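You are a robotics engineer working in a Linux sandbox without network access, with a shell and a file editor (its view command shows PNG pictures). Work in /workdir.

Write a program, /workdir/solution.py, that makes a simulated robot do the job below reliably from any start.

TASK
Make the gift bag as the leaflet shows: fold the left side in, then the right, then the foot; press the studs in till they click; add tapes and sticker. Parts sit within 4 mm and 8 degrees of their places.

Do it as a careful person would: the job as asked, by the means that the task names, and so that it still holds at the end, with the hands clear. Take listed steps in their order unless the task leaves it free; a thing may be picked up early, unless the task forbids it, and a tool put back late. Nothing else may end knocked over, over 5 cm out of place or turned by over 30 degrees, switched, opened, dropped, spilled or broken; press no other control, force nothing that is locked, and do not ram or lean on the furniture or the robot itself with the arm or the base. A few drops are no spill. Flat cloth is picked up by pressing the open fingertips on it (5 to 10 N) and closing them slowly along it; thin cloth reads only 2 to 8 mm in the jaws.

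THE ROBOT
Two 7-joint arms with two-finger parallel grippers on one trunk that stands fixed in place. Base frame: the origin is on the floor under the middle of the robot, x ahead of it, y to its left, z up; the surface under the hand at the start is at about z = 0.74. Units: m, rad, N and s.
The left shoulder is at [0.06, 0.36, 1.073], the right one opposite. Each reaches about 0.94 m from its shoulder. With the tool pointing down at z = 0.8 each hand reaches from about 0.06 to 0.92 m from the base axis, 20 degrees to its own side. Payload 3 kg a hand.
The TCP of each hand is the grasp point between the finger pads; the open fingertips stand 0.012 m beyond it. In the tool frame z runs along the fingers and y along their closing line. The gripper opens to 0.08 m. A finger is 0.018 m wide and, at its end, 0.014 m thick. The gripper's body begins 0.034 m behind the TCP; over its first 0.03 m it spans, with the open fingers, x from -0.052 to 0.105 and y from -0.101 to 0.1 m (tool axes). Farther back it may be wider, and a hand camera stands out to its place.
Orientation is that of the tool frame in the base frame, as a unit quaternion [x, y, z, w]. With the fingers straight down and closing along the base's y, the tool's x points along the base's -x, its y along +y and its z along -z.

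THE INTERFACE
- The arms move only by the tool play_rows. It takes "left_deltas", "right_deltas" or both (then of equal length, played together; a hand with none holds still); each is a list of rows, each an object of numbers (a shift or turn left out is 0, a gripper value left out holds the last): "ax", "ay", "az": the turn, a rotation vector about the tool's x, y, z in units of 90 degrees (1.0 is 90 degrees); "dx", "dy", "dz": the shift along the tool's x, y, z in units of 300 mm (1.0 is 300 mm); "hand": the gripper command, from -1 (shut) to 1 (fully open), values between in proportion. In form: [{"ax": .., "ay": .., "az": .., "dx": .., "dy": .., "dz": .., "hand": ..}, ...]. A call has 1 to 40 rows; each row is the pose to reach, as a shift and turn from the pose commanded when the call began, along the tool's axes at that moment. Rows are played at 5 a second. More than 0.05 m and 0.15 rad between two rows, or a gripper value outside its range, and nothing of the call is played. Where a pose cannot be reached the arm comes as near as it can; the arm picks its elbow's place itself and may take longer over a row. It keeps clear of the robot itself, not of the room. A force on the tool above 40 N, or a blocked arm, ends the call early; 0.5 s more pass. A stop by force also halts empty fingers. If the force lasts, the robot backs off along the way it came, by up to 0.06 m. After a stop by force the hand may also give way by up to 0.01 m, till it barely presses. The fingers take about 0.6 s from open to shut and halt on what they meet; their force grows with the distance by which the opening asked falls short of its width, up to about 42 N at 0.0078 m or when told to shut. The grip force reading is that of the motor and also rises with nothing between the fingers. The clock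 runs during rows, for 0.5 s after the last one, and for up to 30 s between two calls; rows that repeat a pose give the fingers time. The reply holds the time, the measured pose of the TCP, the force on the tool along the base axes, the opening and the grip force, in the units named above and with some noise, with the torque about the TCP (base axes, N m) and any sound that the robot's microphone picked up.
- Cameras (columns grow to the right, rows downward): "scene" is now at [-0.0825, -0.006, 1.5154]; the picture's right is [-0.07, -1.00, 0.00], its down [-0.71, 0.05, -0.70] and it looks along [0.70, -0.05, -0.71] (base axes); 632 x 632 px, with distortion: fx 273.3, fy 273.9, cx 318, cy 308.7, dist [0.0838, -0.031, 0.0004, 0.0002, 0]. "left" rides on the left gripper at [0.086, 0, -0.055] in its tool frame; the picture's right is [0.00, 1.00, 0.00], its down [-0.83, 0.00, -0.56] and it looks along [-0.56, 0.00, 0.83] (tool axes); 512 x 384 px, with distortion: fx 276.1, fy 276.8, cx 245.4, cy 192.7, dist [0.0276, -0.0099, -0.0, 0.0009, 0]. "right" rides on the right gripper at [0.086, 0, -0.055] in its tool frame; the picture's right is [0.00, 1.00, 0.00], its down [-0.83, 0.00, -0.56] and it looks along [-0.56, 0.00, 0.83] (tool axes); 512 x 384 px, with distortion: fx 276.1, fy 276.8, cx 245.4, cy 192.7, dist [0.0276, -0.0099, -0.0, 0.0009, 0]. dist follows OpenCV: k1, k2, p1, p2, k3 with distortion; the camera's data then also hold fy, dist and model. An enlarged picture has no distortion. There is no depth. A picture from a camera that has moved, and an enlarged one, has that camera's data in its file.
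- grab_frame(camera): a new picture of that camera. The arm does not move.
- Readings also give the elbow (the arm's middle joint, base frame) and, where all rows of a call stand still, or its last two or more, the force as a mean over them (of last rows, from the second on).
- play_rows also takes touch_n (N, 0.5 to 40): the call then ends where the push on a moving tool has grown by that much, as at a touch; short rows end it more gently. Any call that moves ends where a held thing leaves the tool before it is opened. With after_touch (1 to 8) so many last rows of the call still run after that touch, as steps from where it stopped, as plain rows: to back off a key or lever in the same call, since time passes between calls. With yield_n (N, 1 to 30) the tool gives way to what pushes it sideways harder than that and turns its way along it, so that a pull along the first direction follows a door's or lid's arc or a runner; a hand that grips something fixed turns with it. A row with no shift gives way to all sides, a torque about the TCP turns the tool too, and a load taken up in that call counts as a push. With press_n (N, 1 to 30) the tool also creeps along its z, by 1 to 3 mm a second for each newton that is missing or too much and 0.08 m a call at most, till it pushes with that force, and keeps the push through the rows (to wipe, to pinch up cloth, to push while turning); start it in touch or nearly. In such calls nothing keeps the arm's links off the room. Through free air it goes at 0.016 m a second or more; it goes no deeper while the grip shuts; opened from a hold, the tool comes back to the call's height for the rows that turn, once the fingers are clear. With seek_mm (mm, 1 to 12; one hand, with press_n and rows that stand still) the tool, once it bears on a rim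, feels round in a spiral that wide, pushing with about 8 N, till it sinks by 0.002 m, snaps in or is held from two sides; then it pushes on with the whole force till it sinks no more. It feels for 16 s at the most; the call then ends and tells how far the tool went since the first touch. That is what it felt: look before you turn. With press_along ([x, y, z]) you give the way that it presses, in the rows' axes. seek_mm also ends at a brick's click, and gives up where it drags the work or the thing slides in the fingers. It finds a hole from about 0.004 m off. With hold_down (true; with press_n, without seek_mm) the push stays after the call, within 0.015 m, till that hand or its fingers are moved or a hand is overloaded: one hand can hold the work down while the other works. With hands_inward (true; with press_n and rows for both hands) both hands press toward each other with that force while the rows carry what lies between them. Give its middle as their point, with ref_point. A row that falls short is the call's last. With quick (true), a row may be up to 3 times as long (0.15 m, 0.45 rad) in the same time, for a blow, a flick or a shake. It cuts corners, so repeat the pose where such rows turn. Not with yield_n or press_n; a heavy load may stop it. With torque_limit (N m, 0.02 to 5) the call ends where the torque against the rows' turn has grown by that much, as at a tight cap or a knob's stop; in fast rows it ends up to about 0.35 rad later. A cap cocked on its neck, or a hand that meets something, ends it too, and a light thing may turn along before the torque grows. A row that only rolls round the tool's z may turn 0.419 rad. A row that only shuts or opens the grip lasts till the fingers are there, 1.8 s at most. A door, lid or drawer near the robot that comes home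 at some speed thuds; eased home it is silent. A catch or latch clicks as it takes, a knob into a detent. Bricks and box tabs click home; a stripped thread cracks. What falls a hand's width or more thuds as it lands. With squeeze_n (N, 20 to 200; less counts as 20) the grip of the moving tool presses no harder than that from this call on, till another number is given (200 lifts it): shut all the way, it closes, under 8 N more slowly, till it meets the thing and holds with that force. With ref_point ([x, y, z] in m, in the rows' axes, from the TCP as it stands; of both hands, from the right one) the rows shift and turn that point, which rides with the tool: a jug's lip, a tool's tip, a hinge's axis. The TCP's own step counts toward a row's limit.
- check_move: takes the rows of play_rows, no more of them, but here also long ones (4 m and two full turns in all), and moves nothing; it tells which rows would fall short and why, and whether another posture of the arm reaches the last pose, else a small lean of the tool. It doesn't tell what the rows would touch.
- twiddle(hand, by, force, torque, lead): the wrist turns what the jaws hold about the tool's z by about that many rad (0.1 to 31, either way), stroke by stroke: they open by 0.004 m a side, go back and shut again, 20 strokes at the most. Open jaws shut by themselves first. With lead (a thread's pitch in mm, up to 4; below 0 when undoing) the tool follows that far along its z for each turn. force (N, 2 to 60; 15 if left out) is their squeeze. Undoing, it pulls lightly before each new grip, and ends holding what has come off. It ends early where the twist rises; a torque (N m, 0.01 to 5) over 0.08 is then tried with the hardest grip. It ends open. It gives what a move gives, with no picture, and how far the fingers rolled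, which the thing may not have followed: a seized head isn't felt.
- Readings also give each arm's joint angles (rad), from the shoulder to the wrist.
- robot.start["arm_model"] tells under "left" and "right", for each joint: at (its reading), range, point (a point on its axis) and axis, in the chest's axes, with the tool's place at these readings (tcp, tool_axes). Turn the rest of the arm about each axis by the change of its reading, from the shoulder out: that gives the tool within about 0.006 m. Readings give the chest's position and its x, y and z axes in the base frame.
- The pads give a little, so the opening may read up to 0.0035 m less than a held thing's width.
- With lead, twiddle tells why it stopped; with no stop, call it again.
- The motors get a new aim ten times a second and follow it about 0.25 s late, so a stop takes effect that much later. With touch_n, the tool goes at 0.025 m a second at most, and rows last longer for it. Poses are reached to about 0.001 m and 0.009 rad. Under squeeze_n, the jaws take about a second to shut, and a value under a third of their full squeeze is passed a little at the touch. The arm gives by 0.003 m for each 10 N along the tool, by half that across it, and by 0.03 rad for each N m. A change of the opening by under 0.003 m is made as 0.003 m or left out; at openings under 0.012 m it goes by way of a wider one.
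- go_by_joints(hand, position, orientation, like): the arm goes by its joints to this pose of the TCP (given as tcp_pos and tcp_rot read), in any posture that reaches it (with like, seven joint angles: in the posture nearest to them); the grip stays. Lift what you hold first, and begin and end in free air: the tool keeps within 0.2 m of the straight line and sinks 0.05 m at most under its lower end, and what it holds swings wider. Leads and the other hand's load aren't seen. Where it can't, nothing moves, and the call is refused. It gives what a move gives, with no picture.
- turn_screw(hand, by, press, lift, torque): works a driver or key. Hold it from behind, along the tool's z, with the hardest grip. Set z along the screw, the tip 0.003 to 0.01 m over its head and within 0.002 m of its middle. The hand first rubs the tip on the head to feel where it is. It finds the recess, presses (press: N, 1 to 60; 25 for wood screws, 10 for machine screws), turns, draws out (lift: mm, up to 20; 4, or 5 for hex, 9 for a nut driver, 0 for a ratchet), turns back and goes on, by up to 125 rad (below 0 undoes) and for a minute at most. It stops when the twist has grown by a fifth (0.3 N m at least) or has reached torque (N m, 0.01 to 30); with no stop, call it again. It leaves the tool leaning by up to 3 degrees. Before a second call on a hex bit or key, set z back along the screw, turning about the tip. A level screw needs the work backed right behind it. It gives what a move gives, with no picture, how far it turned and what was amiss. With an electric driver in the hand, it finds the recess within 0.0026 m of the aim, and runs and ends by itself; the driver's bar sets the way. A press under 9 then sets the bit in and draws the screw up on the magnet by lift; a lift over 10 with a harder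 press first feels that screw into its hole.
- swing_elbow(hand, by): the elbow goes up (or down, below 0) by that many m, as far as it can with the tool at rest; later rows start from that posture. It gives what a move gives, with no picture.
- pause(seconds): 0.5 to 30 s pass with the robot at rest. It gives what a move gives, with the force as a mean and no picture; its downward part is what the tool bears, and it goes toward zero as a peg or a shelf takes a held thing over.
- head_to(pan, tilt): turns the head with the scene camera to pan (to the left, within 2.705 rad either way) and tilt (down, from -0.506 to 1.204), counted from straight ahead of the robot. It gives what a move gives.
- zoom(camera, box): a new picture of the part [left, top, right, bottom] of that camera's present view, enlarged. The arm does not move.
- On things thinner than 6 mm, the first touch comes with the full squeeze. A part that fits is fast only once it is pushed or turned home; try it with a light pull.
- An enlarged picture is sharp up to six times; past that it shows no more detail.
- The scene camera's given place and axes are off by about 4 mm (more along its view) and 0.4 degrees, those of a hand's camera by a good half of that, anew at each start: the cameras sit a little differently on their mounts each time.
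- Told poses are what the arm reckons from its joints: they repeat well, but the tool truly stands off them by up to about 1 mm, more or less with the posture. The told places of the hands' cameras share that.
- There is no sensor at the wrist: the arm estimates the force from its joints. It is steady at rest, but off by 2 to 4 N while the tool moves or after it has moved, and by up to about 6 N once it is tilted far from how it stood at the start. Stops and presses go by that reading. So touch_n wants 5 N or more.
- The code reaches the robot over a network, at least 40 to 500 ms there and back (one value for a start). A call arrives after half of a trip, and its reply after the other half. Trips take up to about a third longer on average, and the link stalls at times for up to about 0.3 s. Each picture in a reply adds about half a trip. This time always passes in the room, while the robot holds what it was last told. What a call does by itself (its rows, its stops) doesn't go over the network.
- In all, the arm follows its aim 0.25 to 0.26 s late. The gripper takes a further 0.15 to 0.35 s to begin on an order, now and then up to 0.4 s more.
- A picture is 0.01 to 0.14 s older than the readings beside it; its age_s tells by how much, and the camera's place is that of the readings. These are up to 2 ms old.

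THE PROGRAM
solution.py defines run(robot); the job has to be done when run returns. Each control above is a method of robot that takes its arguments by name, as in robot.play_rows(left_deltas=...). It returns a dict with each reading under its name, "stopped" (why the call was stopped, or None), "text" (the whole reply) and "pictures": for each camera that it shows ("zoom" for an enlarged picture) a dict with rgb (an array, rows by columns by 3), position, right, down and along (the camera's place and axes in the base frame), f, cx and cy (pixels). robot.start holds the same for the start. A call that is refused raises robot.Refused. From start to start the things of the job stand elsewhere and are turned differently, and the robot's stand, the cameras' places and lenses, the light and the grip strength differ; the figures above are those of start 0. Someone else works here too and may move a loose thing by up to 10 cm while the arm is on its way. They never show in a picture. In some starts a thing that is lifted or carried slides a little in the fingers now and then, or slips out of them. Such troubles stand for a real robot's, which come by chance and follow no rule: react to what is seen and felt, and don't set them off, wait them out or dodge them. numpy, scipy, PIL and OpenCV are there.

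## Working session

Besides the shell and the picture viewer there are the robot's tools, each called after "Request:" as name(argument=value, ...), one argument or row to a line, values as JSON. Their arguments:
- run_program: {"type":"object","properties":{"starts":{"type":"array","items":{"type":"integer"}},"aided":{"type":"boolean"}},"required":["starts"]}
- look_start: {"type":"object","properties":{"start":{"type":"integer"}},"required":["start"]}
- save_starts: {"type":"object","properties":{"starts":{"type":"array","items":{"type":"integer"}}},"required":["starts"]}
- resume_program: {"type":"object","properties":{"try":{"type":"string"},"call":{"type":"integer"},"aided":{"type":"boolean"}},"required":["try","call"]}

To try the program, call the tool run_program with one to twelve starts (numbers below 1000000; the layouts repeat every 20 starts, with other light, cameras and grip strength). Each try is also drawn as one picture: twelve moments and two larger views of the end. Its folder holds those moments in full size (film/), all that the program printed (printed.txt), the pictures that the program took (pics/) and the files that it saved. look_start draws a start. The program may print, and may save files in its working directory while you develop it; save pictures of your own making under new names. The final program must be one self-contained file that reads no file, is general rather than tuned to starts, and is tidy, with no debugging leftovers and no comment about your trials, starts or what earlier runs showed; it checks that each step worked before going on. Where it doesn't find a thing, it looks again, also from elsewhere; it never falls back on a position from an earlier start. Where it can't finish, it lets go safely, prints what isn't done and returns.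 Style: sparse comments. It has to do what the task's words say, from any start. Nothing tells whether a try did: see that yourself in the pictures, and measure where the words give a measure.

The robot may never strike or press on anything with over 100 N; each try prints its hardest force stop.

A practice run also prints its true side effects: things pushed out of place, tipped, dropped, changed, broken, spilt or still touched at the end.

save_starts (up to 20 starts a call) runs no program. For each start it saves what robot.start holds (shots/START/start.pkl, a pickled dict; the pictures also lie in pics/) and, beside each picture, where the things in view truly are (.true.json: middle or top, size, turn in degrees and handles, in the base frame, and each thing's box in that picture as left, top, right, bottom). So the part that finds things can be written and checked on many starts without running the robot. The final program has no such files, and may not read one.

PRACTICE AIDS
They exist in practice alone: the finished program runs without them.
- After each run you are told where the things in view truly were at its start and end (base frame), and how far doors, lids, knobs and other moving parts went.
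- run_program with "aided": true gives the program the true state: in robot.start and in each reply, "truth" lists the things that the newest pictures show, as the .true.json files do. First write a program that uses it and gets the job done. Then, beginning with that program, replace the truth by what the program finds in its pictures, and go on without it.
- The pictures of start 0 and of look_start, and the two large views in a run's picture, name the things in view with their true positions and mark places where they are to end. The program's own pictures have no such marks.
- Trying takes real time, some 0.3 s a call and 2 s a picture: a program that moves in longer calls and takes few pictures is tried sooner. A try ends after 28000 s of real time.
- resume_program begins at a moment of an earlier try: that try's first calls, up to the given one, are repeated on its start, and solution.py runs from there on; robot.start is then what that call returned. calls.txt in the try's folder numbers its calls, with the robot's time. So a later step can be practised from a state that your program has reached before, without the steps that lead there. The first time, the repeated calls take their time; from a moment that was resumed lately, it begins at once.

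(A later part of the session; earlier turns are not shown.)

```bash
cd /workdir && cat src/35_parts.py src/40_arm.py
```

```text
# ---------------------------------------------------------------- the other things on the table

RACK_TOP = 0.045
RESTING_TILTS = rad([0, 33, -33, 92, -92, 180])
# Colour, and the box in the thing's own axes: tilt, low corner and high corner.
FIXTURES = {"leaflet": ("foreign", rad(-30), (-0.21, 0, 0), (0.21, 0, 0.305)),
            "stud holder": ("wood", 0.0, (-0.018, -0.07, 0), (0.018, 0.07, 0.016)),
            "tape holder": ("foreign", 0.0, (-0.025, -0.095, 0), (0.025, 0.095, RACK_TOP))}


def find_fixture(view, name, table_z, last=None):
    """The thing's box, or None. It is sought near its last place if it has one."""
    colour, tilt, low, high = FIXTURES[name]
    solid = Box(Pose(np.zeros(3), turn(X * tilt)), low, high).points()
    centre, span = (WORK_AREA.mean(0), 0.6) if last is None else (last.pose.at, 0.14)
    centre, yaw, swing = np.r_[centre[:2], table_z], -np.pi / 2, np.pi / 2
    for _ in range(2):
        score, pose = view.find(getattr(view, colour), [solid], centre, yaw, span, swing, 0.002)
        centre, yaw, span, swing = pose.at, wrap(azimuth(pose.axes[:, 0]), -np.pi / 2), 0.05, 0.3
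    return Box(Pose(centre, pose.axes @ turn(X * tilt)), low, high) if score > 0.08 else None


def find_table(view, table_z):
    """The outline of the table's top, as far as it is in view."""
    bare = ((view.foreign < 0.4) & (view.light > 0.45) & ~view.hidden).astype(np.uint8)
    patches = blobs(cv2.morphologyEx(bare, cv2.MORPH_OPEN, disc(9)), 1500)
    if not patches:
        raise Trouble("the table isn't in view")
    hull = cv2.convexHull(np.vstack([patch for patch in patches if len(patch) > 0.2 * len(patches[0])]).astype(np.float32))
    outline = view.meet(view.rays(cv2.approxPolyDP(hull, 2.0, True)[:, 0]), table_z)
    # The near edge's face has the top's colour.
    return outline + X * 0.012 * (outline[:, :1] < outline[:, 0].min() + 0.08)


def label_corners(label):
    _, _, length, width, _ = label
    return np.array(list(product((-length / 2, length / 2), (-width / 2, width / 2), [0.0])))


def find_label(view, label, centre, yaw, span, cell):
    """Looks for a tape or the sticker lying level. Gives the score and its pose."""
    return view.find(getattr(view, label[1]), [label_corners(label)], centre, yaw, span, 0.25, cell)


class Stud:
    """The middle of a stud's head, and its axis from the pin to the top."""

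    PROFILE = np.array([(0.9, -9.0), (1.6, -8.0), (6.8, -5.0), (7.0, -4.5), (7.0, 2.5), (6.5, 3.7), (5.2, 4.5), (0, 5.0)]) / 1000

    def __init__(self, centre, axis=Z):
        self.centre, self.axis = np.array(centre, float), unit(axis)
        self.tilt = np.arccos(np.clip(self.axis[2], -1, 1))

    def extent(self, directions):
        """How far it reaches from the head's middle in each direction."""
        along = (directions @ self.axis)[..., None]
        return (self.PROFILE[:, 0] * np.sqrt(np.maximum(1 - along ** 2, 0)) + self.PROFILE[:, 1] * along).max(-1)

    def points(self):
        return self.centre + 0.007 * np.array([heading(a) + Z * h for a in np.arange(8) * np.pi / 4 for h in (-0.7, 0.7)])


def stud_share(view, place, patch):
    return len(patch) / (np.pi * (0.007 * view.scale(place)) ** 2)


def gold_patches(view, level, least):
    """Patches of gold that cover at least that share of a stud, each with its place on a level."""
    found = []
    for patch in blobs(cv2.morphologyEx((view.gold > 0.5).astype(np.uint8) * ~view.hidden, cv2.MORPH_CLOSE, disc(3)), 6):
        place = view.meet(view.rays(patch.mean(0)), level)[0]
        if least < stud_share(view, place, patch) < 4:
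            found.append((place, patch))
    return found


def stud_outline(view, near, screens):
    """The normals of planes through the camera that graze a stud, save where one of the boxes screens it."""
    patches = [item for item in gold_patches(view, near[2], 0.3) if apart(item[0], near) < 0.02]
    if not patches:
        return NO_POINTS
    place, patch = min(patches, key=lambda item: apart(item[0], near))
    ways = np.array([heading(a)[:2] for a in np.arange(48) * np.pi / 24])
    steps = np.linspace(-0.001, 0.003, 41) * view.scale(place)
    lines = patch[np.argmax(patch @ ways.T, axis=0)][:, None] + ways[:, None] * steps[:, None]
    # Its wall mirrors the table, so the edge lies where the last of the yellow fades.
    yellow = view.sample(view.warm + 0.6 * view.green, lines)
    yellow = yellow - yellow[:, -6:].mean(1, keepdims=True) > 0.17
    rim = lines[np.arange(len(ways)), len(steps) - 1 - np.argmax(yellow[:, ::-1], axis=1)]
    rays = view.rays(rim)
    good = yellow.any(1) & view.shows(lines[:, -1])
    for box in screens:
        good &= ~box.blocks(view.eye.at, view.eye.at + rays * (view.eye.local(place)[2] - 0.006), 0.0015)
    planes = np.cross(view.rays(rim + ways[:, ::-1] * (-1, 1)), rays)[good]
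    return planes / np.linalg.norm(planes, axis=1, keepdims=True)


def streak(view, point):
    """The depth of the darkest thin upright line near a point."""
    scale = view.scale(point)
    grey = cv2.GaussianBlur(np.log(view.rgb[..., 0] + view.rgb[..., 1] + 30), (0, 0), 0.0003 * scale)
    spots = np.array([spot for spot in product(np.linspace(-0.003, 0.003, 31), repeat=2) if np.hypot(*spot) < 0.003])
    left, middle, right = (view.sample(grey, view.project(point) + (spots + (side, 0)) * scale) for side in (-0.0008, 0, 0.0008))
    return np.max(left + right - 2 * middle)


def fit_stud(views, near, screens):
    """Fits a stud to its silhouettes in close views from different sides. Gives it, or None."""
    outlines = [stud_outline(view, near, screens) for view in views]
    counts = [len(outline) for outline in outlines]
    if sorted(counts)[-2] < 24:
        return None
    normals = np.vstack(outlines)
    eyes = np.repeat([view.eye.at for view in views], counts, axis=0)
    sights = np.repeat([view.eye.axes[:, :2] for view in views], counts, axis=0)

    def stud(x, axes):
        return Stud(near + 0.02 * x[:3], axes @ (x[3], x[4], 0.5))

    def misses(x, axes):
        # The last numbers let each silhouette slide a little in its picture.
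        trial, slides = stud(x, axes), 0.0005 * np.repeat(x[5:].reshape(-1, 2), counts, axis=0)
        centres = trial.centre + np.einsum("nij,nj->ni", sights, slides)
        overlap = np.sum(normals * (centres - eyes), axis=1) + trial.extent(normals)
        return overlap / np.where(overlap > 0, 0.0005, 0.00025)

    fits = []
    for tilt, way in [(0, 0), (np.pi, 0)] + list(product(rad([35, 90, 135]), np.arange(6) * np.pi / 3)):
        axes, x = turn(heading(way) * tilt), np.zeros(5 + 2 * len(views))
        for width in (100.0, 1.5):
            x = solve(lambda x: misses(x, axes), x, width, 4)
        unlikely = 0.15 * ramp(np.abs(RESTING_TILTS - stud(x, axes).tilt).min(), rad(10), rad(20))
        fits.append(((np.sum(np.minimum(misses(x, axes) ** 2, 4)) + x[5:] @ x[5:]) / len(normals) + unlikely, stud(x, axes)))
    misfit, best = min(fits, key=lambda fit: fit[0])
    if abs(best.axis[2]) > 0.7:
        # On end, the outline is nearly the same both ways up; only a pin shows dark edges on the top.
        top = best.centre + 0.005 * np.sign(best.axis[2]) * best.axis
        inverted = np.mean([streak(view, top) for view, count in zip(views, counts) if count >= 24]) > 0.35
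        fits = [fit for fit in fits if fit[1].axis[2] * (-1 if inverted else 1) > 0.7]
        misfit, best = min(fits, key=lambda fit: fit[0], default=(9.0, None))
    return best if misfit < 1.2 else None


# ---------------------------------------------------------------- the robot

TIP = 0.012
WIDE = 0.08
REST_JOINTS = (0.1, -0.59, -0.38, 2.52, -0.22, 1.18, -0.13)


def pointing(yaw=0.0, pitch=0.0, roll=0.0):
    """Tool axes with the fingers down. At no yaw the camera is on the robot's side; pitch raises it."""
    return turn(Z * yaw) @ np.diag([-1.0, 1.0, -1.0]) @ turn(Y * pitch) @ turn(X * roll)


def placing(point, axes, target):
    """The pose that brings a point of the tool to a target."""
    return Pose(target - axes @ np.asarray(point, float), axes)


def hand_boxes(pose, width):
    """The fingers (the first four boxes), the body, the camera and the wrist."""
    fingers = [((-half, side * width / 2, near), (half, side * (width / 2 + thick), far)) for side in (-1, 1)
               for half, thick, near, far in ((0.009, 0.014, -0.012, TIP), (0.011, 0.027, -0.034, -0.012))]
    body = [((-0.033, -0.102, -0.11), (0.033, 0.102, -0.034)), ((-0.052, -0.102, -0.11), (0.0, 0.102, -0.044)),
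            ((0.0, -0.035, -0.11), (0.106, 0.035, -0.034)), ((-0.06, -0.06, -0.26), (0.06, 0.06, -0.11))]
    return [Box(pose, low, high) for low, high in fingers + body]


def surface(boxes, spacing=0.012):
    return np.vstack([box.points(spacing) for box in boxes])


def between(start, way, step):
    """Poses along straight legs, at most `step` apart."""
    poses = []
    for a, b in zip([start] + way, way):
        twist = a.turn_to(b)
        count = int(max(np.linalg.norm(b.at - a.at) / step, np.linalg.norm(twist) / min(0.14, 20 * step)) + 0.999) or 1
        poses += [Pose(a.at + (b.at - a.at) * k / count, a.axes @ turn(twist * k / count)) for k in range(1, count + 1)]
    return poses


class Arm:
    def __init__(self, rig, side, sign):
        self.rig, self.side, self.sign = rig, side, sign
        self.shoulder = np.array([0.06, 0.36 * sign, 1.073])
        self.rest = Pose((0.42, 0.48 * sign, 1.1), pointing())
        self.aim = self.pose

    def read(self, name):
        return self.rig.readings[f"{self.side}_{name}"]

    @property
    def pose(self):
        return Pose(self.read("tcp_pos"), Rotation.from_quat(self.read("tcp_rot")).as_matrix())

    @property
    def width(self):
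        return self.read("width")

    @property
    def load(self):
        return self.read("contact_force")[2]

    def links(self):
        """Points round the upper arm and round the forearm."""
        ball = 0.085 * np.array([unit(corner) for corner in product((-1, 0, 1), repeat=3)])
        joints = self.shoulder, np.array(self.read("elbow")), self.pose.world(-0.207 * Z)
        return [np.vstack([a + ball, b + ball]) for a, b in zip(joints, joints[1:])]

    def settle(self):
        """Brings the elbow of a resting arm back over its shoulder, out of the head's view."""
        if np.abs(np.subtract(self.read("joint angles"), REST_JOINTS)).max() > 0.45:
            self.rig.call("go_by_joints", hand=self.side, position=self.rest.at.tolist(),
                          orientation=Rotation.from_matrix(self.rest.axes).as_quat().tolist(), like=list(REST_JOINTS))
            self.aim = self.pose

    def yaw(self, pose):
        """The hand's turn about the vertical, within the range that its wrist has."""
        _, _, z, w = Rotation.from_matrix(pose.axes @ pointing().T).as_quat()
        return wrap(2 * np.arctan2(z, w), -1.22 * self.sign)

    def span(self, pose):
        x, y, z = pose.local(self.shoulder)
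        return np.hypot(np.hypot(x, y) - 0.088, z + 0.207)

    def slack(self, pose):
        """How far the wrist is from the limits of its reach; from the near one, also with the hand lifted."""
        return min(0.715 - self.span(pose), self.span(pose) - 0.185, self.span(pose + Z * 0.1) - 0.185)

    def can_turn(self, pose):
        return -3.45 < self.sign * (self.yaw(pose) - azimuth(pose.world(-0.207 * Z) - self.shoulder)) < 1.9

    def row(self, pose, width):
        numbers = np.r_[self.aim.local(pose.at) / 0.3, self.aim.turn_to(pose) / (np.pi / 2)]
        row = dict(zip(("dx", "dy", "dz", "ax", "ay", "az"), numbers.tolist()))
        return row if width is None else {**row, "hand": float(2 * width / WIDE - 1)}

    def move(self, *way, step=0.045, width=None, **options):
        self.rig.play({self: list(way)}, step, {self: width}, **options)

    def grip(self, width):
        self.move(self.aim, width=width)

    def lift(self, back=Z, distance=0.05):
        self.move(self.aim + back * 0.3 * distance, self.aim + back * distance, step=0.012)

    def press(self, touch, force):
        """Comes down to a pose in which the tool just touches, and bears on it with about that force."""
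        self.move(self.aim + Z * (touch.at[2] + 0.005 - self.aim.at[2]), step=0.012)
        idle, depth = self.load, 0.0
        self.move(touch + Z * 0.001, step=0.002)
        while self.load - idle < force - 2.0:
            if depth > 0.018:
                raise Trouble("the hand finds nothing to press on")
            depth += np.clip(0.00014 * (force - self.load + idle), 0.0008, 0.0022)
            self.move(touch + Z * -depth, step=0.0012)

    def route(self, goal, cloud, low, margin):
        """A way to a pose that keeps a margin from the obstacles, and at least at height `low`."""
        start, yaws = self.aim, (self.yaw(self.aim), self.yaw(goal))
        if apart(start.at, goal.at) < 0.02 and np.linalg.norm(start.turn_to(goal)) < 0.2:
            return [goal]

        def room(poses):
            return min(clearance(hand_boxes(pose, self.width), cloud) for pose in poses)

        wanted = min(margin, room([start, goal]) - 0.002)
        for top in low + margin * np.array([0, 1, 2, 3, 4, 6, 8, 11]):
            way = [pose + Z * max(top - pose.at[2], 0.0) for pose in (start, goal)]
            if abs(yaws[1] - yaws[0]) > 2.0:
                middle = Pose((way[0].at + way[1].at) / 2, pointing(np.mean(yaws)))
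                way.insert(1, middle)
            if room(between(way[0], way[1:], margin)) >= wanted:
                break
        return way + [goal]


class Rig:
    """The robot's calls, with the latest readings and how the cameras sit."""

    def __init__(self, robot):
        self.robot, self.readings, self.clicks = robot, robot.start, 0
        self.arms = self.left, self.right = Arm(self, "left", 1), Arm(self, "right", -1)
        self.mounts = {camera: np.zeros(6) for camera in ("left", "right", "scene")}
        self.tints, self.gaze = {}, None
        self.lenses = {camera: View(robot.start["pictures"][camera], camera, np.zeros(6)) for camera in self.mounts}

    def call(self, name, **arguments):
        try:
            reply = getattr(self.robot, name)(**arguments)
        except self.robot.Refused as refusal:
            raise Trouble(f"{name} was refused: {refusal}") from None
        if "left_tcp_pos" in reply:
            self.readings = reply
        self.clicks += any(line.startswith("heard") and ("snap" in line or "click" in line) for line in reply["text"].splitlines())
        return reply

    def play(self, ways, step, widths, **options):
        """Moves hands along their ways. A hand's width is one for all rows, or one for each."""
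        tracks = {arm: between(arm.aim, way, step) for arm, way in ways.items()}
        length = max(map(len, tracks.values()))
        for first in range(0, length, 40):
            numbers = range(first, min(first + 40, length))
            rows = {f"{arm.side}_deltas": [arm.row(nth(track, k), nth(np.atleast_1d(widths.get(arm)), k)) for k in numbers]
                    for arm, track in tracks.items()}
            reply = self.call("play_rows", **rows, **options)
            short = "out of reach" in reply["text"]
            for arm, track in tracks.items():
                arm.aim = arm.pose if short or reply["stopped"] else nth(track, numbers[-1])
            if reply["stopped"]:
                raise Trouble(reply["stopped"])
            if short:
                raise OutOfReach("a pose is out of reach")

    def travel(self, goals, cloud, low, widths, margin=0.025):
        """Takes hands through free air and checks that they got there."""
        for limit in (0.0015, 0.004, 0.004, 0.004):
            with suppress(OutOfReach):
                self.play({arm: arm.route(goal, cloud, low, margin) for arm, goal in goals.items()}, 1.8 * margin, widths)
            goals = {arm: goal for arm, goal in goals.items()
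                     if np.linalg.norm(arm.pose.at - goal.at) + 0.08 * np.linalg.norm(arm.pose.turn_to(goal)) > limit + 0.001}
            if not goals:
                return
            for arm in goals:
                arm.aim = arm.pose
        raise OutOfReach("a hand doesn't get to its place")

    def turn_head(self, gaze):
        if gaze != self.gaze:
            self.call("head_to", pan=gaze[0], tilt=gaze[1])
            self.gaze, self.lenses["scene"] = gaze, self.picture("scene")

    def picture(self, camera, around=None):
        """A new view, enlarged round some points if they are given. What the arms cover is hidden in it."""
        if around is None:
            picture = self.call("grab_frame", camera=camera)["pictures"][camera]
        else:
            lens = self.lenses[camera]
            if camera != "scene":
                around = lens.told.world(CAMERA.local(getattr(self, camera).pose.local(around)))
            pixels, size = lens.project(around), np.array(lens.hidden.shape[::-1])
            half = size * np.clip(np.max(np.ptp(pixels, axis=0) / size), 0.17, 0.99) / 2
            middle = np.clip((pixels.min(0) + pixels.max(0)) / 2, half, size - half)
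            picture = self.call("zoom", camera=camera, box=np.r_[middle - half, middle + half].astype(int).tolist())["pictures"]["zoom"]
        view = View(picture, camera, self.mounts[camera], self.tints.get(camera))
        self.tints.setdefault(camera, view.tint)
        boxes = [box for arm in self.arms for box in hand_boxes(arm.pose, arm.width)[:4 if arm.side == camera else None]]
        links = [link for arm in self.arms if arm.side != camera for link in arm.links()]
        view.hidden = view.cover([box.points(0.04) for box in boxes] + links, 4)
        return view
```

```bash
cd /workdir && cat src/50_table.py src/55_loose.py
```

```text
# ---------------------------------------------------------------- keeping track of the table

GAZES = ((0.0, 0.9), (0.0, 0.75), (0.25, 0.9), (-0.25, 0.9))


class Workplace:
    """Knows where things lie, looks at them, and moves the hands among them."""

    def __init__(self, robot):
        self.rig = Rig(robot)
        self.left, self.right = self.rig.arms
        self.table_z, self.table, self.overview = TABLE_Z, None, None
        self.sheet, self.fixtures, self.studs = None, {}, []
        self.unsure_flap, self.picker, self.held, self.grip_pitch, self.sought = None, self.left, None, 0.0, []
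        self.filled, self.laid, self.carrying, self.flaws = [], [], set(), []

    def fixed(self):
        """Points on the fixtures, on the strips' free ends and on the wall behind the table."""
        boxes = list(self.fixtures.values())
        if "tape holder" in self.fixtures:
            boxes.append(Box(self.fixtures["tape holder"].pose, (-0.052, -0.08, RACK_TOP), (0.0, 0.08, RACK_TOP)))
        back = self.table[:, 0].max() + 0.01
        wall = Box(Pose(Z * self.table_z, np.eye(3)), (back, -0.7, 0.0), (back, 0.7, 0.45))
        return np.vstack([box.points(0.012) for box in boxes] + [wall.points(0.04)])

    def obstacles(self, but=None):
        studs = [Stud(place).points() for place in self.studs if but is None or apart(place, but) > 0.012]
        return np.vstack([self.fixed()] + studs)

    def bag_boxes(self, sheet):
        frame = Pose(sheet.centre, np.c_[sheet.u, sheet.v, Z])
        return sheet.boxes() + [Box(frame, (u - 0.007, v - 0.007, 0), (u + 0.007, v + 0.007, 0.015)) for u, v in self.filled]

    def everything(self):
        if self.sheet is None:
            return NO_POINTS
        return np.vstack([self.obstacles(), surface(self.bag_boxes(self.sheet))])

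    def travel(self, arm, goal, width=None, low=0.07):
        """Takes one hand to a pose while the other rests."""
        other = self.left if arm is self.right else self.right
        self.park([other])
        self.rig.travel({arm: goal}, self.everything(), self.table_z + low, {arm: width})

    def park(self, arms):
        goals = {arm: arm.rest for arm in arms if np.linalg.norm(arm.aim.at - arm.rest.at) > 0.005}
        try:
            if goals:
                self.rig.travel(goals, self.everything(), self.table_z + (0.1 if self.sheet else 0.36), {})
        except OutOfReach:
            # A cramped arm gets home by its joints, if it is high enough for that.
            if min(arm.aim.at[2] for arm in goals) < self.table_z + 0.09:
                raise
        for arm in goals:
            arm.settle()

    def picture(self, camera, around=None, margin=0.0):
        """A view in which all that lies farther than a margin beyond the table is hidden."""
        view = self.rig.picture(camera, around)
        rows, columns = np.indices(view.hidden.shape)[:, ::4, ::4]
        ground = view.meet(view.rays(np.dstack([columns, rows]).astype(float)), self.table_z)
        beyond = (depth_in(self.table, ground) < -margin).reshape(rows.shape).astype(np.uint8)
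        view.hidden |= cv2.resize(beyond, view.hidden.shape[::-1], interpolation=cv2.INTER_NEAREST) > 0
        return view

    def survey(self):
        """Parks the hands and maps the table with the head's camera."""
        self.park(self.rig.arms)
        for gaze in GAZES:
            self.rig.turn_head(gaze)
            view = self.overview = self.rig.picture("scene", WORK_AREA)
            self.table = find_table(view, self.table_z)
            view.hidden = view.hidden | ~view.cover([self.table], 1)
            if self.locate_sheet(view):
                break
        else:
            raise Trouble("the sheet isn't to be seen")
        unseen = view.hidden
        view.hidden = unseen | view.cover(self.sheet.faces(), 2)
        for name in FIXTURES:
            box = find_fixture(view, name, self.table_z, self.fixtures.get(name))
            if box:
                self.fixtures[name] = box
                view.hidden |= view.cover([box.points()], 1)
        view.hidden = unseen
        self.studs = []
        self.note_studs(view, 0.3)
        if len(self.studs) + len(self.filled) < len(STUD_PLACES):
            near_holder = list(product(self.sheet.centre[0] + np.array([-0.15, 0.15]), (-0.2, 0.48), [self.table_z]))
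            self.note_studs(self.picture("scene", np.array(near_holder)), 0.15)

    def locate_sheet(self, view):
        if self.sheet is None:
            anywhere = [Sheet([*WORK_AREA.mean(0)[:2], self.table_z + 0.001, yaw, *OPEN_ANGLES]) for yaw in (-np.pi / 2, np.pi / 2)]
            searches = [(anywhere, 0.5, np.pi / 2)]
        else:
            flap = self.unsure_flap
            states = [self.sheet] if flap is None else [self.sheet.bent(flap, a) for a in (OPEN_ANGLES[flap], 1.8, 2.55, 3.05)]
            searches = [(states, 0.13, 0.56), (states, 0.45, 1.2)]
        for guesses, span, swing in searches:
            sheet, share = find_sheet(view, guesses, span, swing)
            if self.unsure_flap is not None:
                sheet, share = fit_sheet([view], read_angle([view], sheet, self.unsure_flap))
            if share > 0.4:
                self.sheet = sheet
                return True
        return False

    def note_studs(self, view, least):
        """Adds the loose studs that a view shows."""
        printed = [box for name, box in self.fixtures.items() if name != "tape holder"]
        for place, patch in gold_patches(view, self.table_z + 0.009, least):
            # An empty socket glints like a small stud.
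            sockets = STUD_PLACES if stud_share(view, place, patch) < 0.35 else self.filled
            known = self.studs + [self.sheet.at(u, v) for u, v in sockets]
            if (depth_in(self.table, place) > 0 and all(apart(place, spot) > 0.015 for spot in known)
                    and not any(box.blocks(view.eye.at, place[None], -0.002 * (box.low[1] < 0))[0] for box in printed)):
                self.studs.append(place)

    def viewpoint(self, arm, target, distance, yaw, taken=()):
        """A free pose near that yaw from which the hand's camera has the target in its middle, or None."""
        cloud = self.everything()
        for change, pitch, factor in sorted(product((0, -0.25, 0.25, -0.5, 0.5), (0, -0.2, 0.2, -0.4), (1.0, 1.2)),
                                            key=lambda option: abs(option[0]) + abs(option[1]) + option[2]):
            pose = placing(CAMERA.world(Z * distance * factor), pointing(yaw + change, pitch), target)
            if (arm.slack(pose) > 0.02 and arm.can_turn(pose) and clearance(hand_boxes(pose, WIDE), cloud) > 0.02
                    and all(abs(wrap(yaw + change - other)) > 0.6 for other in taken)):
                return pose
        return None

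    def viewpoints(self, arm, target, distance, yaws, width=None):
        """Takes a hand in turn to each side of a target that it can get to."""
        taken = []
        for yaw in yaws:
            pose = self.viewpoint(arm, target, distance, yaw, taken)
            if pose is not None:
                self.travel(arm, pose, width)
                taken.append(arm.yaw(pose))
                yield pose

    def looks(self, arm, *arguments, **options):
        return (self.picture(arm.side) for _ in self.viewpoints(arm, *arguments, **options))

    def calibrate(self):
        """Finds how the three cameras sit and how high the table is, by looking at the sheet from all sides."""
        self.survey()
        sheet = self.sheet
        views = [self.picture("scene", np.vstack(sheet.faces()) + 0.2 * (np.vstack(sheet.faces()) - sheet.centre))]
        for arm in self.rig.arms:
            views += self.looks(arm, sheet.centre, 0.3, arm.sign * np.array([-1.2, 0.0, 1.2]), width=WIDE)
        mounts, sheet, shares = fit_mounts(views, sheet)
        if len(mounts) < 3 or min(shares) < 0.45:
            raise Trouble("the views of the sheet don't agree")
        self.rig.mounts, self.sheet, self.table_z = mounts, sheet, sheet.centre[2] - 0.001

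    def sheet_in(self, views, reaches):
        """The sheet as close views show it against the bare table, or None."""
        for view in views:
            view.hidden |= view.cover([box.points(0.04) for box in self.fixtures.values()], 6)
        sheet, share = fit_sheet(views, self.sheet, reaches)
        return sheet if share > 0.45 else None

    def refit(self, views):
        sheet = self.sheet_in(views, (0.012, 0.005, 0.0025))
        if sheet is None:
            raise Trouble("the sheet isn't where it was")
        self.sheet = sheet

    def sheet_in_place(self, arm):
        seen = self.sheet_in([self.picture(arm.side)], (0.005, 0.0025))
        return seen is not None and apart(seen.centre, self.sheet.centre) < 0.006

    def confirm_sheet(self, arm):
        if not self.sheet_in_place(arm):
            raise Trouble("the sheet has moved")

    def free_shift(self, cloud, sheets, hands, supports, clutter=NO_POINTS):
        """The shortest shift of the sheet that leaves room for a step. Gives it, its cost, and the room as things are.

        The step takes the sheet through `sheets` and the arms through `hands` (arm, pose, width); `supports` must stay on the table.
        """
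        crowd = np.vstack([cloud, clutter])
        own, swept = self.bag_boxes(self.sheet), [box for sheet in sheets for box in self.bag_boxes(sheet)]
        tools = [box for _, pose, width in hands for box in hand_boxes(pose, width)]

        def room(shift, floor):
            margin = min([depth_in(self.table, supports + shift).min() - 0.01] + [arm.slack(pose + shift) for arm, pose, _ in hands])
            for boxes, points in ((swept, crowd - shift), (tools, cloud - shift)):
                for box in boxes:
                    if margin < floor:
                        return margin
                    margin = min(margin, box.gap(points))
            return margin

        best, least = np.zeros(3), np.inf
        snug = min(clearance(own, cloud), 0.004) - 0.001
        for shift in sorted((X * x + Y * y for x, y in product(np.arange(-20, 21) / 100, np.arange(-30, 31) / 100)), key=np.linalg.norm):
            length = np.linalg.norm(shift)
            if length > least:
                break
            cost = length + 12 * max(0.022 - room(shift, 0.022 - (least - length) / 12), 0.0)
            if cost < least and all(clearance(own, cloud - shift * part) >= snug for part in (0.15, 0.3, 0.5, 0.75)):
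                best, least = shift, cost
        return best, least, room(np.zeros(3), -1.0)

    def drag(self, shift):
        """Slides the sheet along the table under shut fingertips."""
        layers = 0.0013 * np.sum(self.sheet.angles > 2.0)
        touch = placing(Z * TIP, pointing(), self.sheet.at(0, -0.005, layers))
        arm = max((arm for arm in self.rig.arms if arm not in self.carrying),
                  key=lambda arm: min(arm.slack(touch), arm.slack(touch + shift)))
        self.travel(arm, touch + Z * 0.09, 0.0)
        self.refit([self.picture(arm.side)])
        arm.press(touch, 15.0)
        arm.move(arm.aim + shift * 1.08, step=0.005)
        arm.lift()
        self.sheet = self.sheet.moved(self.sheet.centre + shift, self.sheet.yaw)
        self.survey()


# ---------------------------------------------------------------- loose studs

STUD_WIDTH = 0.024
# Where the head of an upright stud sits beyond the TCP: as deep in the jaws as the table allows, or proud of the fingertips.
DEEP, PROUD = 0.0045, 0.008


class Tidier(Workplace):
    def examine(self, near):
        """Looks closely at a stud from two sides or more, with the hand that is to take it."""
        above = placing(Z * TIP, pointing(), near)
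        arm = self.picker = self.left if self.left.slack(above) > min(0.03, self.right.slack(above)) else self.right
        self.studs = [place for place in self.studs if apart(place, near) > 0.012] + [near]
        views, places, screens = [], [], self.sheet.boxes()[:3] + list(self.fixtures.values())
        for _ in self.viewpoints(arm, near, 0.19, arm.sign * np.array([0.0, -1.3, 1.3, -2.5]), STUD_WIDTH):
            view = self.picture(arm.side, square(near, 0.04), 0.04)
            found = [place for place, _ in gold_patches(view, near[2], 0.4) if apart(place, near) < 0.035]
            if found:
                views, places = views[-2:] + [view], places[-2:] + [min(found, key=lambda place: apart(place, near))]
                near = self.studs[-1] = crossing([view.eye.at for view in views], places, near)
                stud = fit_stud(views, near, screens) if len(views) > 1 else None
                if stud:
                    self.studs[-1] = stud.centre
                    return self.at_rest(stud)
            elif depth_in(self.table, near) < 0 or clearance(screens, near[None]) > 0.04:
                break
        self.free_from_sheet(Stud(near))
        raise Trouble("the stud isn't to be seen there")

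    def at_rest(self, stud):
        """Rounds a stud's tilt and height to those at which it can lie on a level."""
        tilt = min(RESTING_TILTS, key=lambda tilt: abs(tilt - stud.tilt))
        if abs(tilt - stud.tilt) > rad(13) or self.on_flap(stud):
            return stud
        stud = Stud(stud.centre, Z * np.cos(tilt) + heading(azimuth(stud.axis)) * np.sin(tilt))
        floor = self.table_z + 0.001 * (depth_in(self.sheet.faces()[3], stud.centre) > 0)
        rise = stud.centre[2] - stud.extent(-Z) - floor
        return Stud(stud.centre - Z * rise * (abs(rise) < 0.0025), stud.axis)

    def on_flap(self, stud):
        spots = [(box, box.pose.local(stud.centre) * (1, 1, np.sign(np.cos(angle))))
                 for box, angle in zip(self.sheet.boxes(), self.sheet.angles)]
        return any(np.all((spot > box.low + 0.002 * Z) & (spot < box.high + 0.012 * Z)) for box, spot in spots)

    def grasp_plan(self, stud, seat, askew=False):
        """The best pose in which to take a stud by its head, and the room that it leaves. Askew, it can only be moved."""
        arm, lying = self.picker, azimuth(-stud.axis)
        if abs(stud.axis[2]) > 0.999:
            yaws = [(yaw, 0.0005 * abs(yaw)) for yaw in arm.sign * np.arange(-30, 13) * np.pi / 24]
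        elif askew:
            yaws = [(lying + twist, 0.004 * abs(np.sin(2 * twist))) for twist in np.arange(48) * np.pi / 24]
        else:
            yaws = [(lying, 0.0), (lying + np.pi, 0.005)]
        cloud = np.vstack([self.obstacles(but=stud.centre), surface(self.sheet.boxes()[:3], 0.006)])
        cloud = cloud[(cloud[:, 2] > stud.centre[2] + seat - 0.0108) & (np.linalg.norm(cloud - stud.centre, axis=1) < 0.25)]
        # The wrist can turn a fallen stud farthest if it takes it off the middle and with the camera low.
        best_across, best_pitch = (0.0, 0.0) if askew else (-0.0025 * (stud.tilt > rad(20)), rad(-15) * (stud.tilt > rad(60)))
        options = []
        for (yaw, penalty), pitch, across in product(yaws, rad([0, -8, 8, -15, 15, -24, 24]), (-0.004, -0.0025, 0, 0.0025, 0.004)):
            below = stud.extent(-Z) - 0.0009 - (0.009 + np.sign(pitch) * across) * abs(np.sin(pitch))
            depth = max(seat, TIP - below / np.cos(pitch))
            penalty += 0.02 * abs(pitch - best_pitch) + 0.6 * abs(across - best_across) + (depth - seat)
            options.append((penalty, placing((across, 0, depth), pointing(yaw, pitch), stud.centre)))
        best, least = None, np.inf
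        for penalty, pose in sorted(options, key=lambda option: option[0]):
            if penalty < least and arm.can_turn(pose):
                boxes = hand_boxes(pose, STUD_WIDTH) + hand_boxes(pose + pose.axes[:, 2] * -0.02, STUD_WIDTH)
                room = min(arm.slack(pose), clearance(boxes, cloud))
                cost = penalty + np.interp(room, (-1.0, 0.002, 0.008), (4.0, 0.005, 0.0))
                if cost < least:
                    best, least = (pose, room), cost
        if best is None:
            raise Trouble("the hand can't turn to the stud")
        return best

    def pick(self, stud, seat=DEEP):
        pose, room = self.grasp_plan(stud, seat)
        if room < 0.001 and self.free_from_sheet(stud):
            stud = self.examine(stud.centre)
            pose, room = self.grasp_plan(stud, seat)
        if room < 0.001:
            pose, room = self.grasp_plan(stud, seat, askew=True)
        if room < -0.003:
            raise Trouble("there is no room for the hand at the stud")
        arm, back = self.picker, -pose.axes[:, 2]
        self.travel(arm, pose + back * 0.055, STUD_WIDTH, 0.06)
        view = self.picture(arm.side, margin=0.02)
        if not any(apart(place, stud.centre) < 0.005 for place, _ in gold_patches(view, stud.centre[2], 0.3)):
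            raise Trouble("the stud has gone")
        arm.move(pose + back * 0.015, step=0.02 if room > 0.005 else 0.005)
        idle = arm.load
        arm.move(pose, step=0.0025)
        if arm.load - idle > 9.0:
            raise Trouble("the fingers bear on something beside the stud")
        arm.grip(0.0)
        self.studs = [place for place in self.studs if apart(place, stud.centre) > 0.012]
        self.held, self.grip_pitch = Stud(pose.local(stud.centre), stud.axis @ pose.axes), np.arcsin(pose.axes[2, 0])
        arm.lift(back, 0.05 if room < 0.005 or self.on_flap(stud) else 0.008)
        if not self.holds_stud():
            raise Trouble("the fingers missed the stud")
        if self.on_flap(stud) and not self.sheet_in_place(arm):
            arm.move(pose, step=0.006)
            self.release_stud()
            raise Trouble("the stud is caught in the flap")

    def carry(self, pose):
        """Takes the held stud to a pose, low over the table so that it can't fall far."""
        self.rig.travel({self.picker: pose}, self.everything(), self.table_z + 0.025, {}, 0.011)

    def release_stud(self, rise=0.05):
        self.picker.grip(STUD_WIDTH)
        self.held = None
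        self.picker.lift(Z, rise)

    def holds_stud(self):
        if not 0.008 < self.picker.width < 0.018:
            self.held = None
        return self.held is not None

    def free_from_sheet(self, stud):
        """Drags the sheet off a stud that it hides or crowds. Tells whether it did."""
        if depth_in(self.sheet.faces()[3], stud.centre) > -0.02 or stud.centre[2] > self.table_z + 0.013:
            return False
        column = np.vstack([stud.centre + 0.02 * heading(k) + Z * h for k in np.arange(12) * np.pi / 6 for h in np.arange(5) / 100])
        shift, _, room = self.free_shift(self.obstacles(), [self.sheet], [], self.sheet.points(3, 0.5 * Sheet.PANEL), column)
        if room > 0.005 or not shift.any():
            return False
        self.drag(shift)
        return True

    def set_aside(self):
        """Sets the held stud firmly down on a free spot, as near to upright as the wrist can bring it. Gives the spot."""
        arm, held = self.picker, self.held
        upright = wrap(np.arctan2(held.axis[0], -held.axis[2]), rad(30))
        pitches = [pitch for pitch in upright - RESTING_TILTS if abs(held.axis[1]) < 0.15 and rad(-33) < pitch < rad(75)]
        pitch = min(pitches[0], rad(52)) if pitches else self.grip_pitch
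        axes = pointing(arm.sign * np.pi / 2 if pitch > rad(26) else 0.0, pitch)
        height = self.table_z + Stud(Z, axes @ held.axis).extent(-Z) - 0.0014
        cloud, holder = self.everything(), self.fixtures.get("stud holder")
        remote = max(self.sheet.centre[1] + 0.3, holder.pose.at[1] + 0.07 if holder else 0.0)

        def cost(spot):
            pose = placing(held.centre, axes, spot)
            room = min(np.hypot(*(cloud - spot)[:, :2].T).min() - 0.035, depth_in(self.table, spot) - 0.08, arm.slack(pose) - 0.03,
                       clearance(hand_boxes(pose, STUD_WIDTH), cloud))
            return apart(spot, arm.aim.at) + 30 * max(0.015 - room, 0.0) + 3 * max(remote - spot[1], 0.0) + (not arm.can_turn(pose))

        spot = min((np.array([x, y, height]) for x, y in product(np.arange(0.36, 0.8, 0.02), np.arange(0.1, 0.45, 0.02))), key=cost)
        pose = placing(held.centre, axes, spot)
        self.carry(pose + Z * 0.01)
        with suppress(Trouble):
            arm.move(pose, step=0.002, touch_n=12.0)
        self.release_stud()
        self.studs.append(spot + Z * 0.002)
        return self.studs[-1]

    def make_room(self, needs):
        """Clears studs away and drags the sheet till `needs()`, the last arguments of free_shift, are met."""
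        for _ in range(10):
            crowding = [place for place in self.studs if max(depth_in(face, place) for face in self.sheet.faces()) > -0.02]
            crowding.sort(key=lambda place: apart(place, self.sheet.centre))
            if not crowding:
                shift, cost, room = self.free_shift(self.obstacles(), *needs())
                if room > 0.01:
                    return
                if self.studs and cost > self.free_shift(self.fixed(), *needs())[1] + 0.08:
                    crowding = sorted(self.studs, key=lambda place: -self.free_shift(
                        np.vstack([self.fixed(), Stud(place).points()]), *needs())[1])
                elif np.linalg.norm(shift) > 0.008:
                    self.drag(shift)
                elif room > 0.002:
                    return
                else:
                    break
            if crowding:
                self.pick(self.examine(crowding[0]))
                self.set_aside()
                self.survey()
        raise Trouble("there is no room round the sheet")
```

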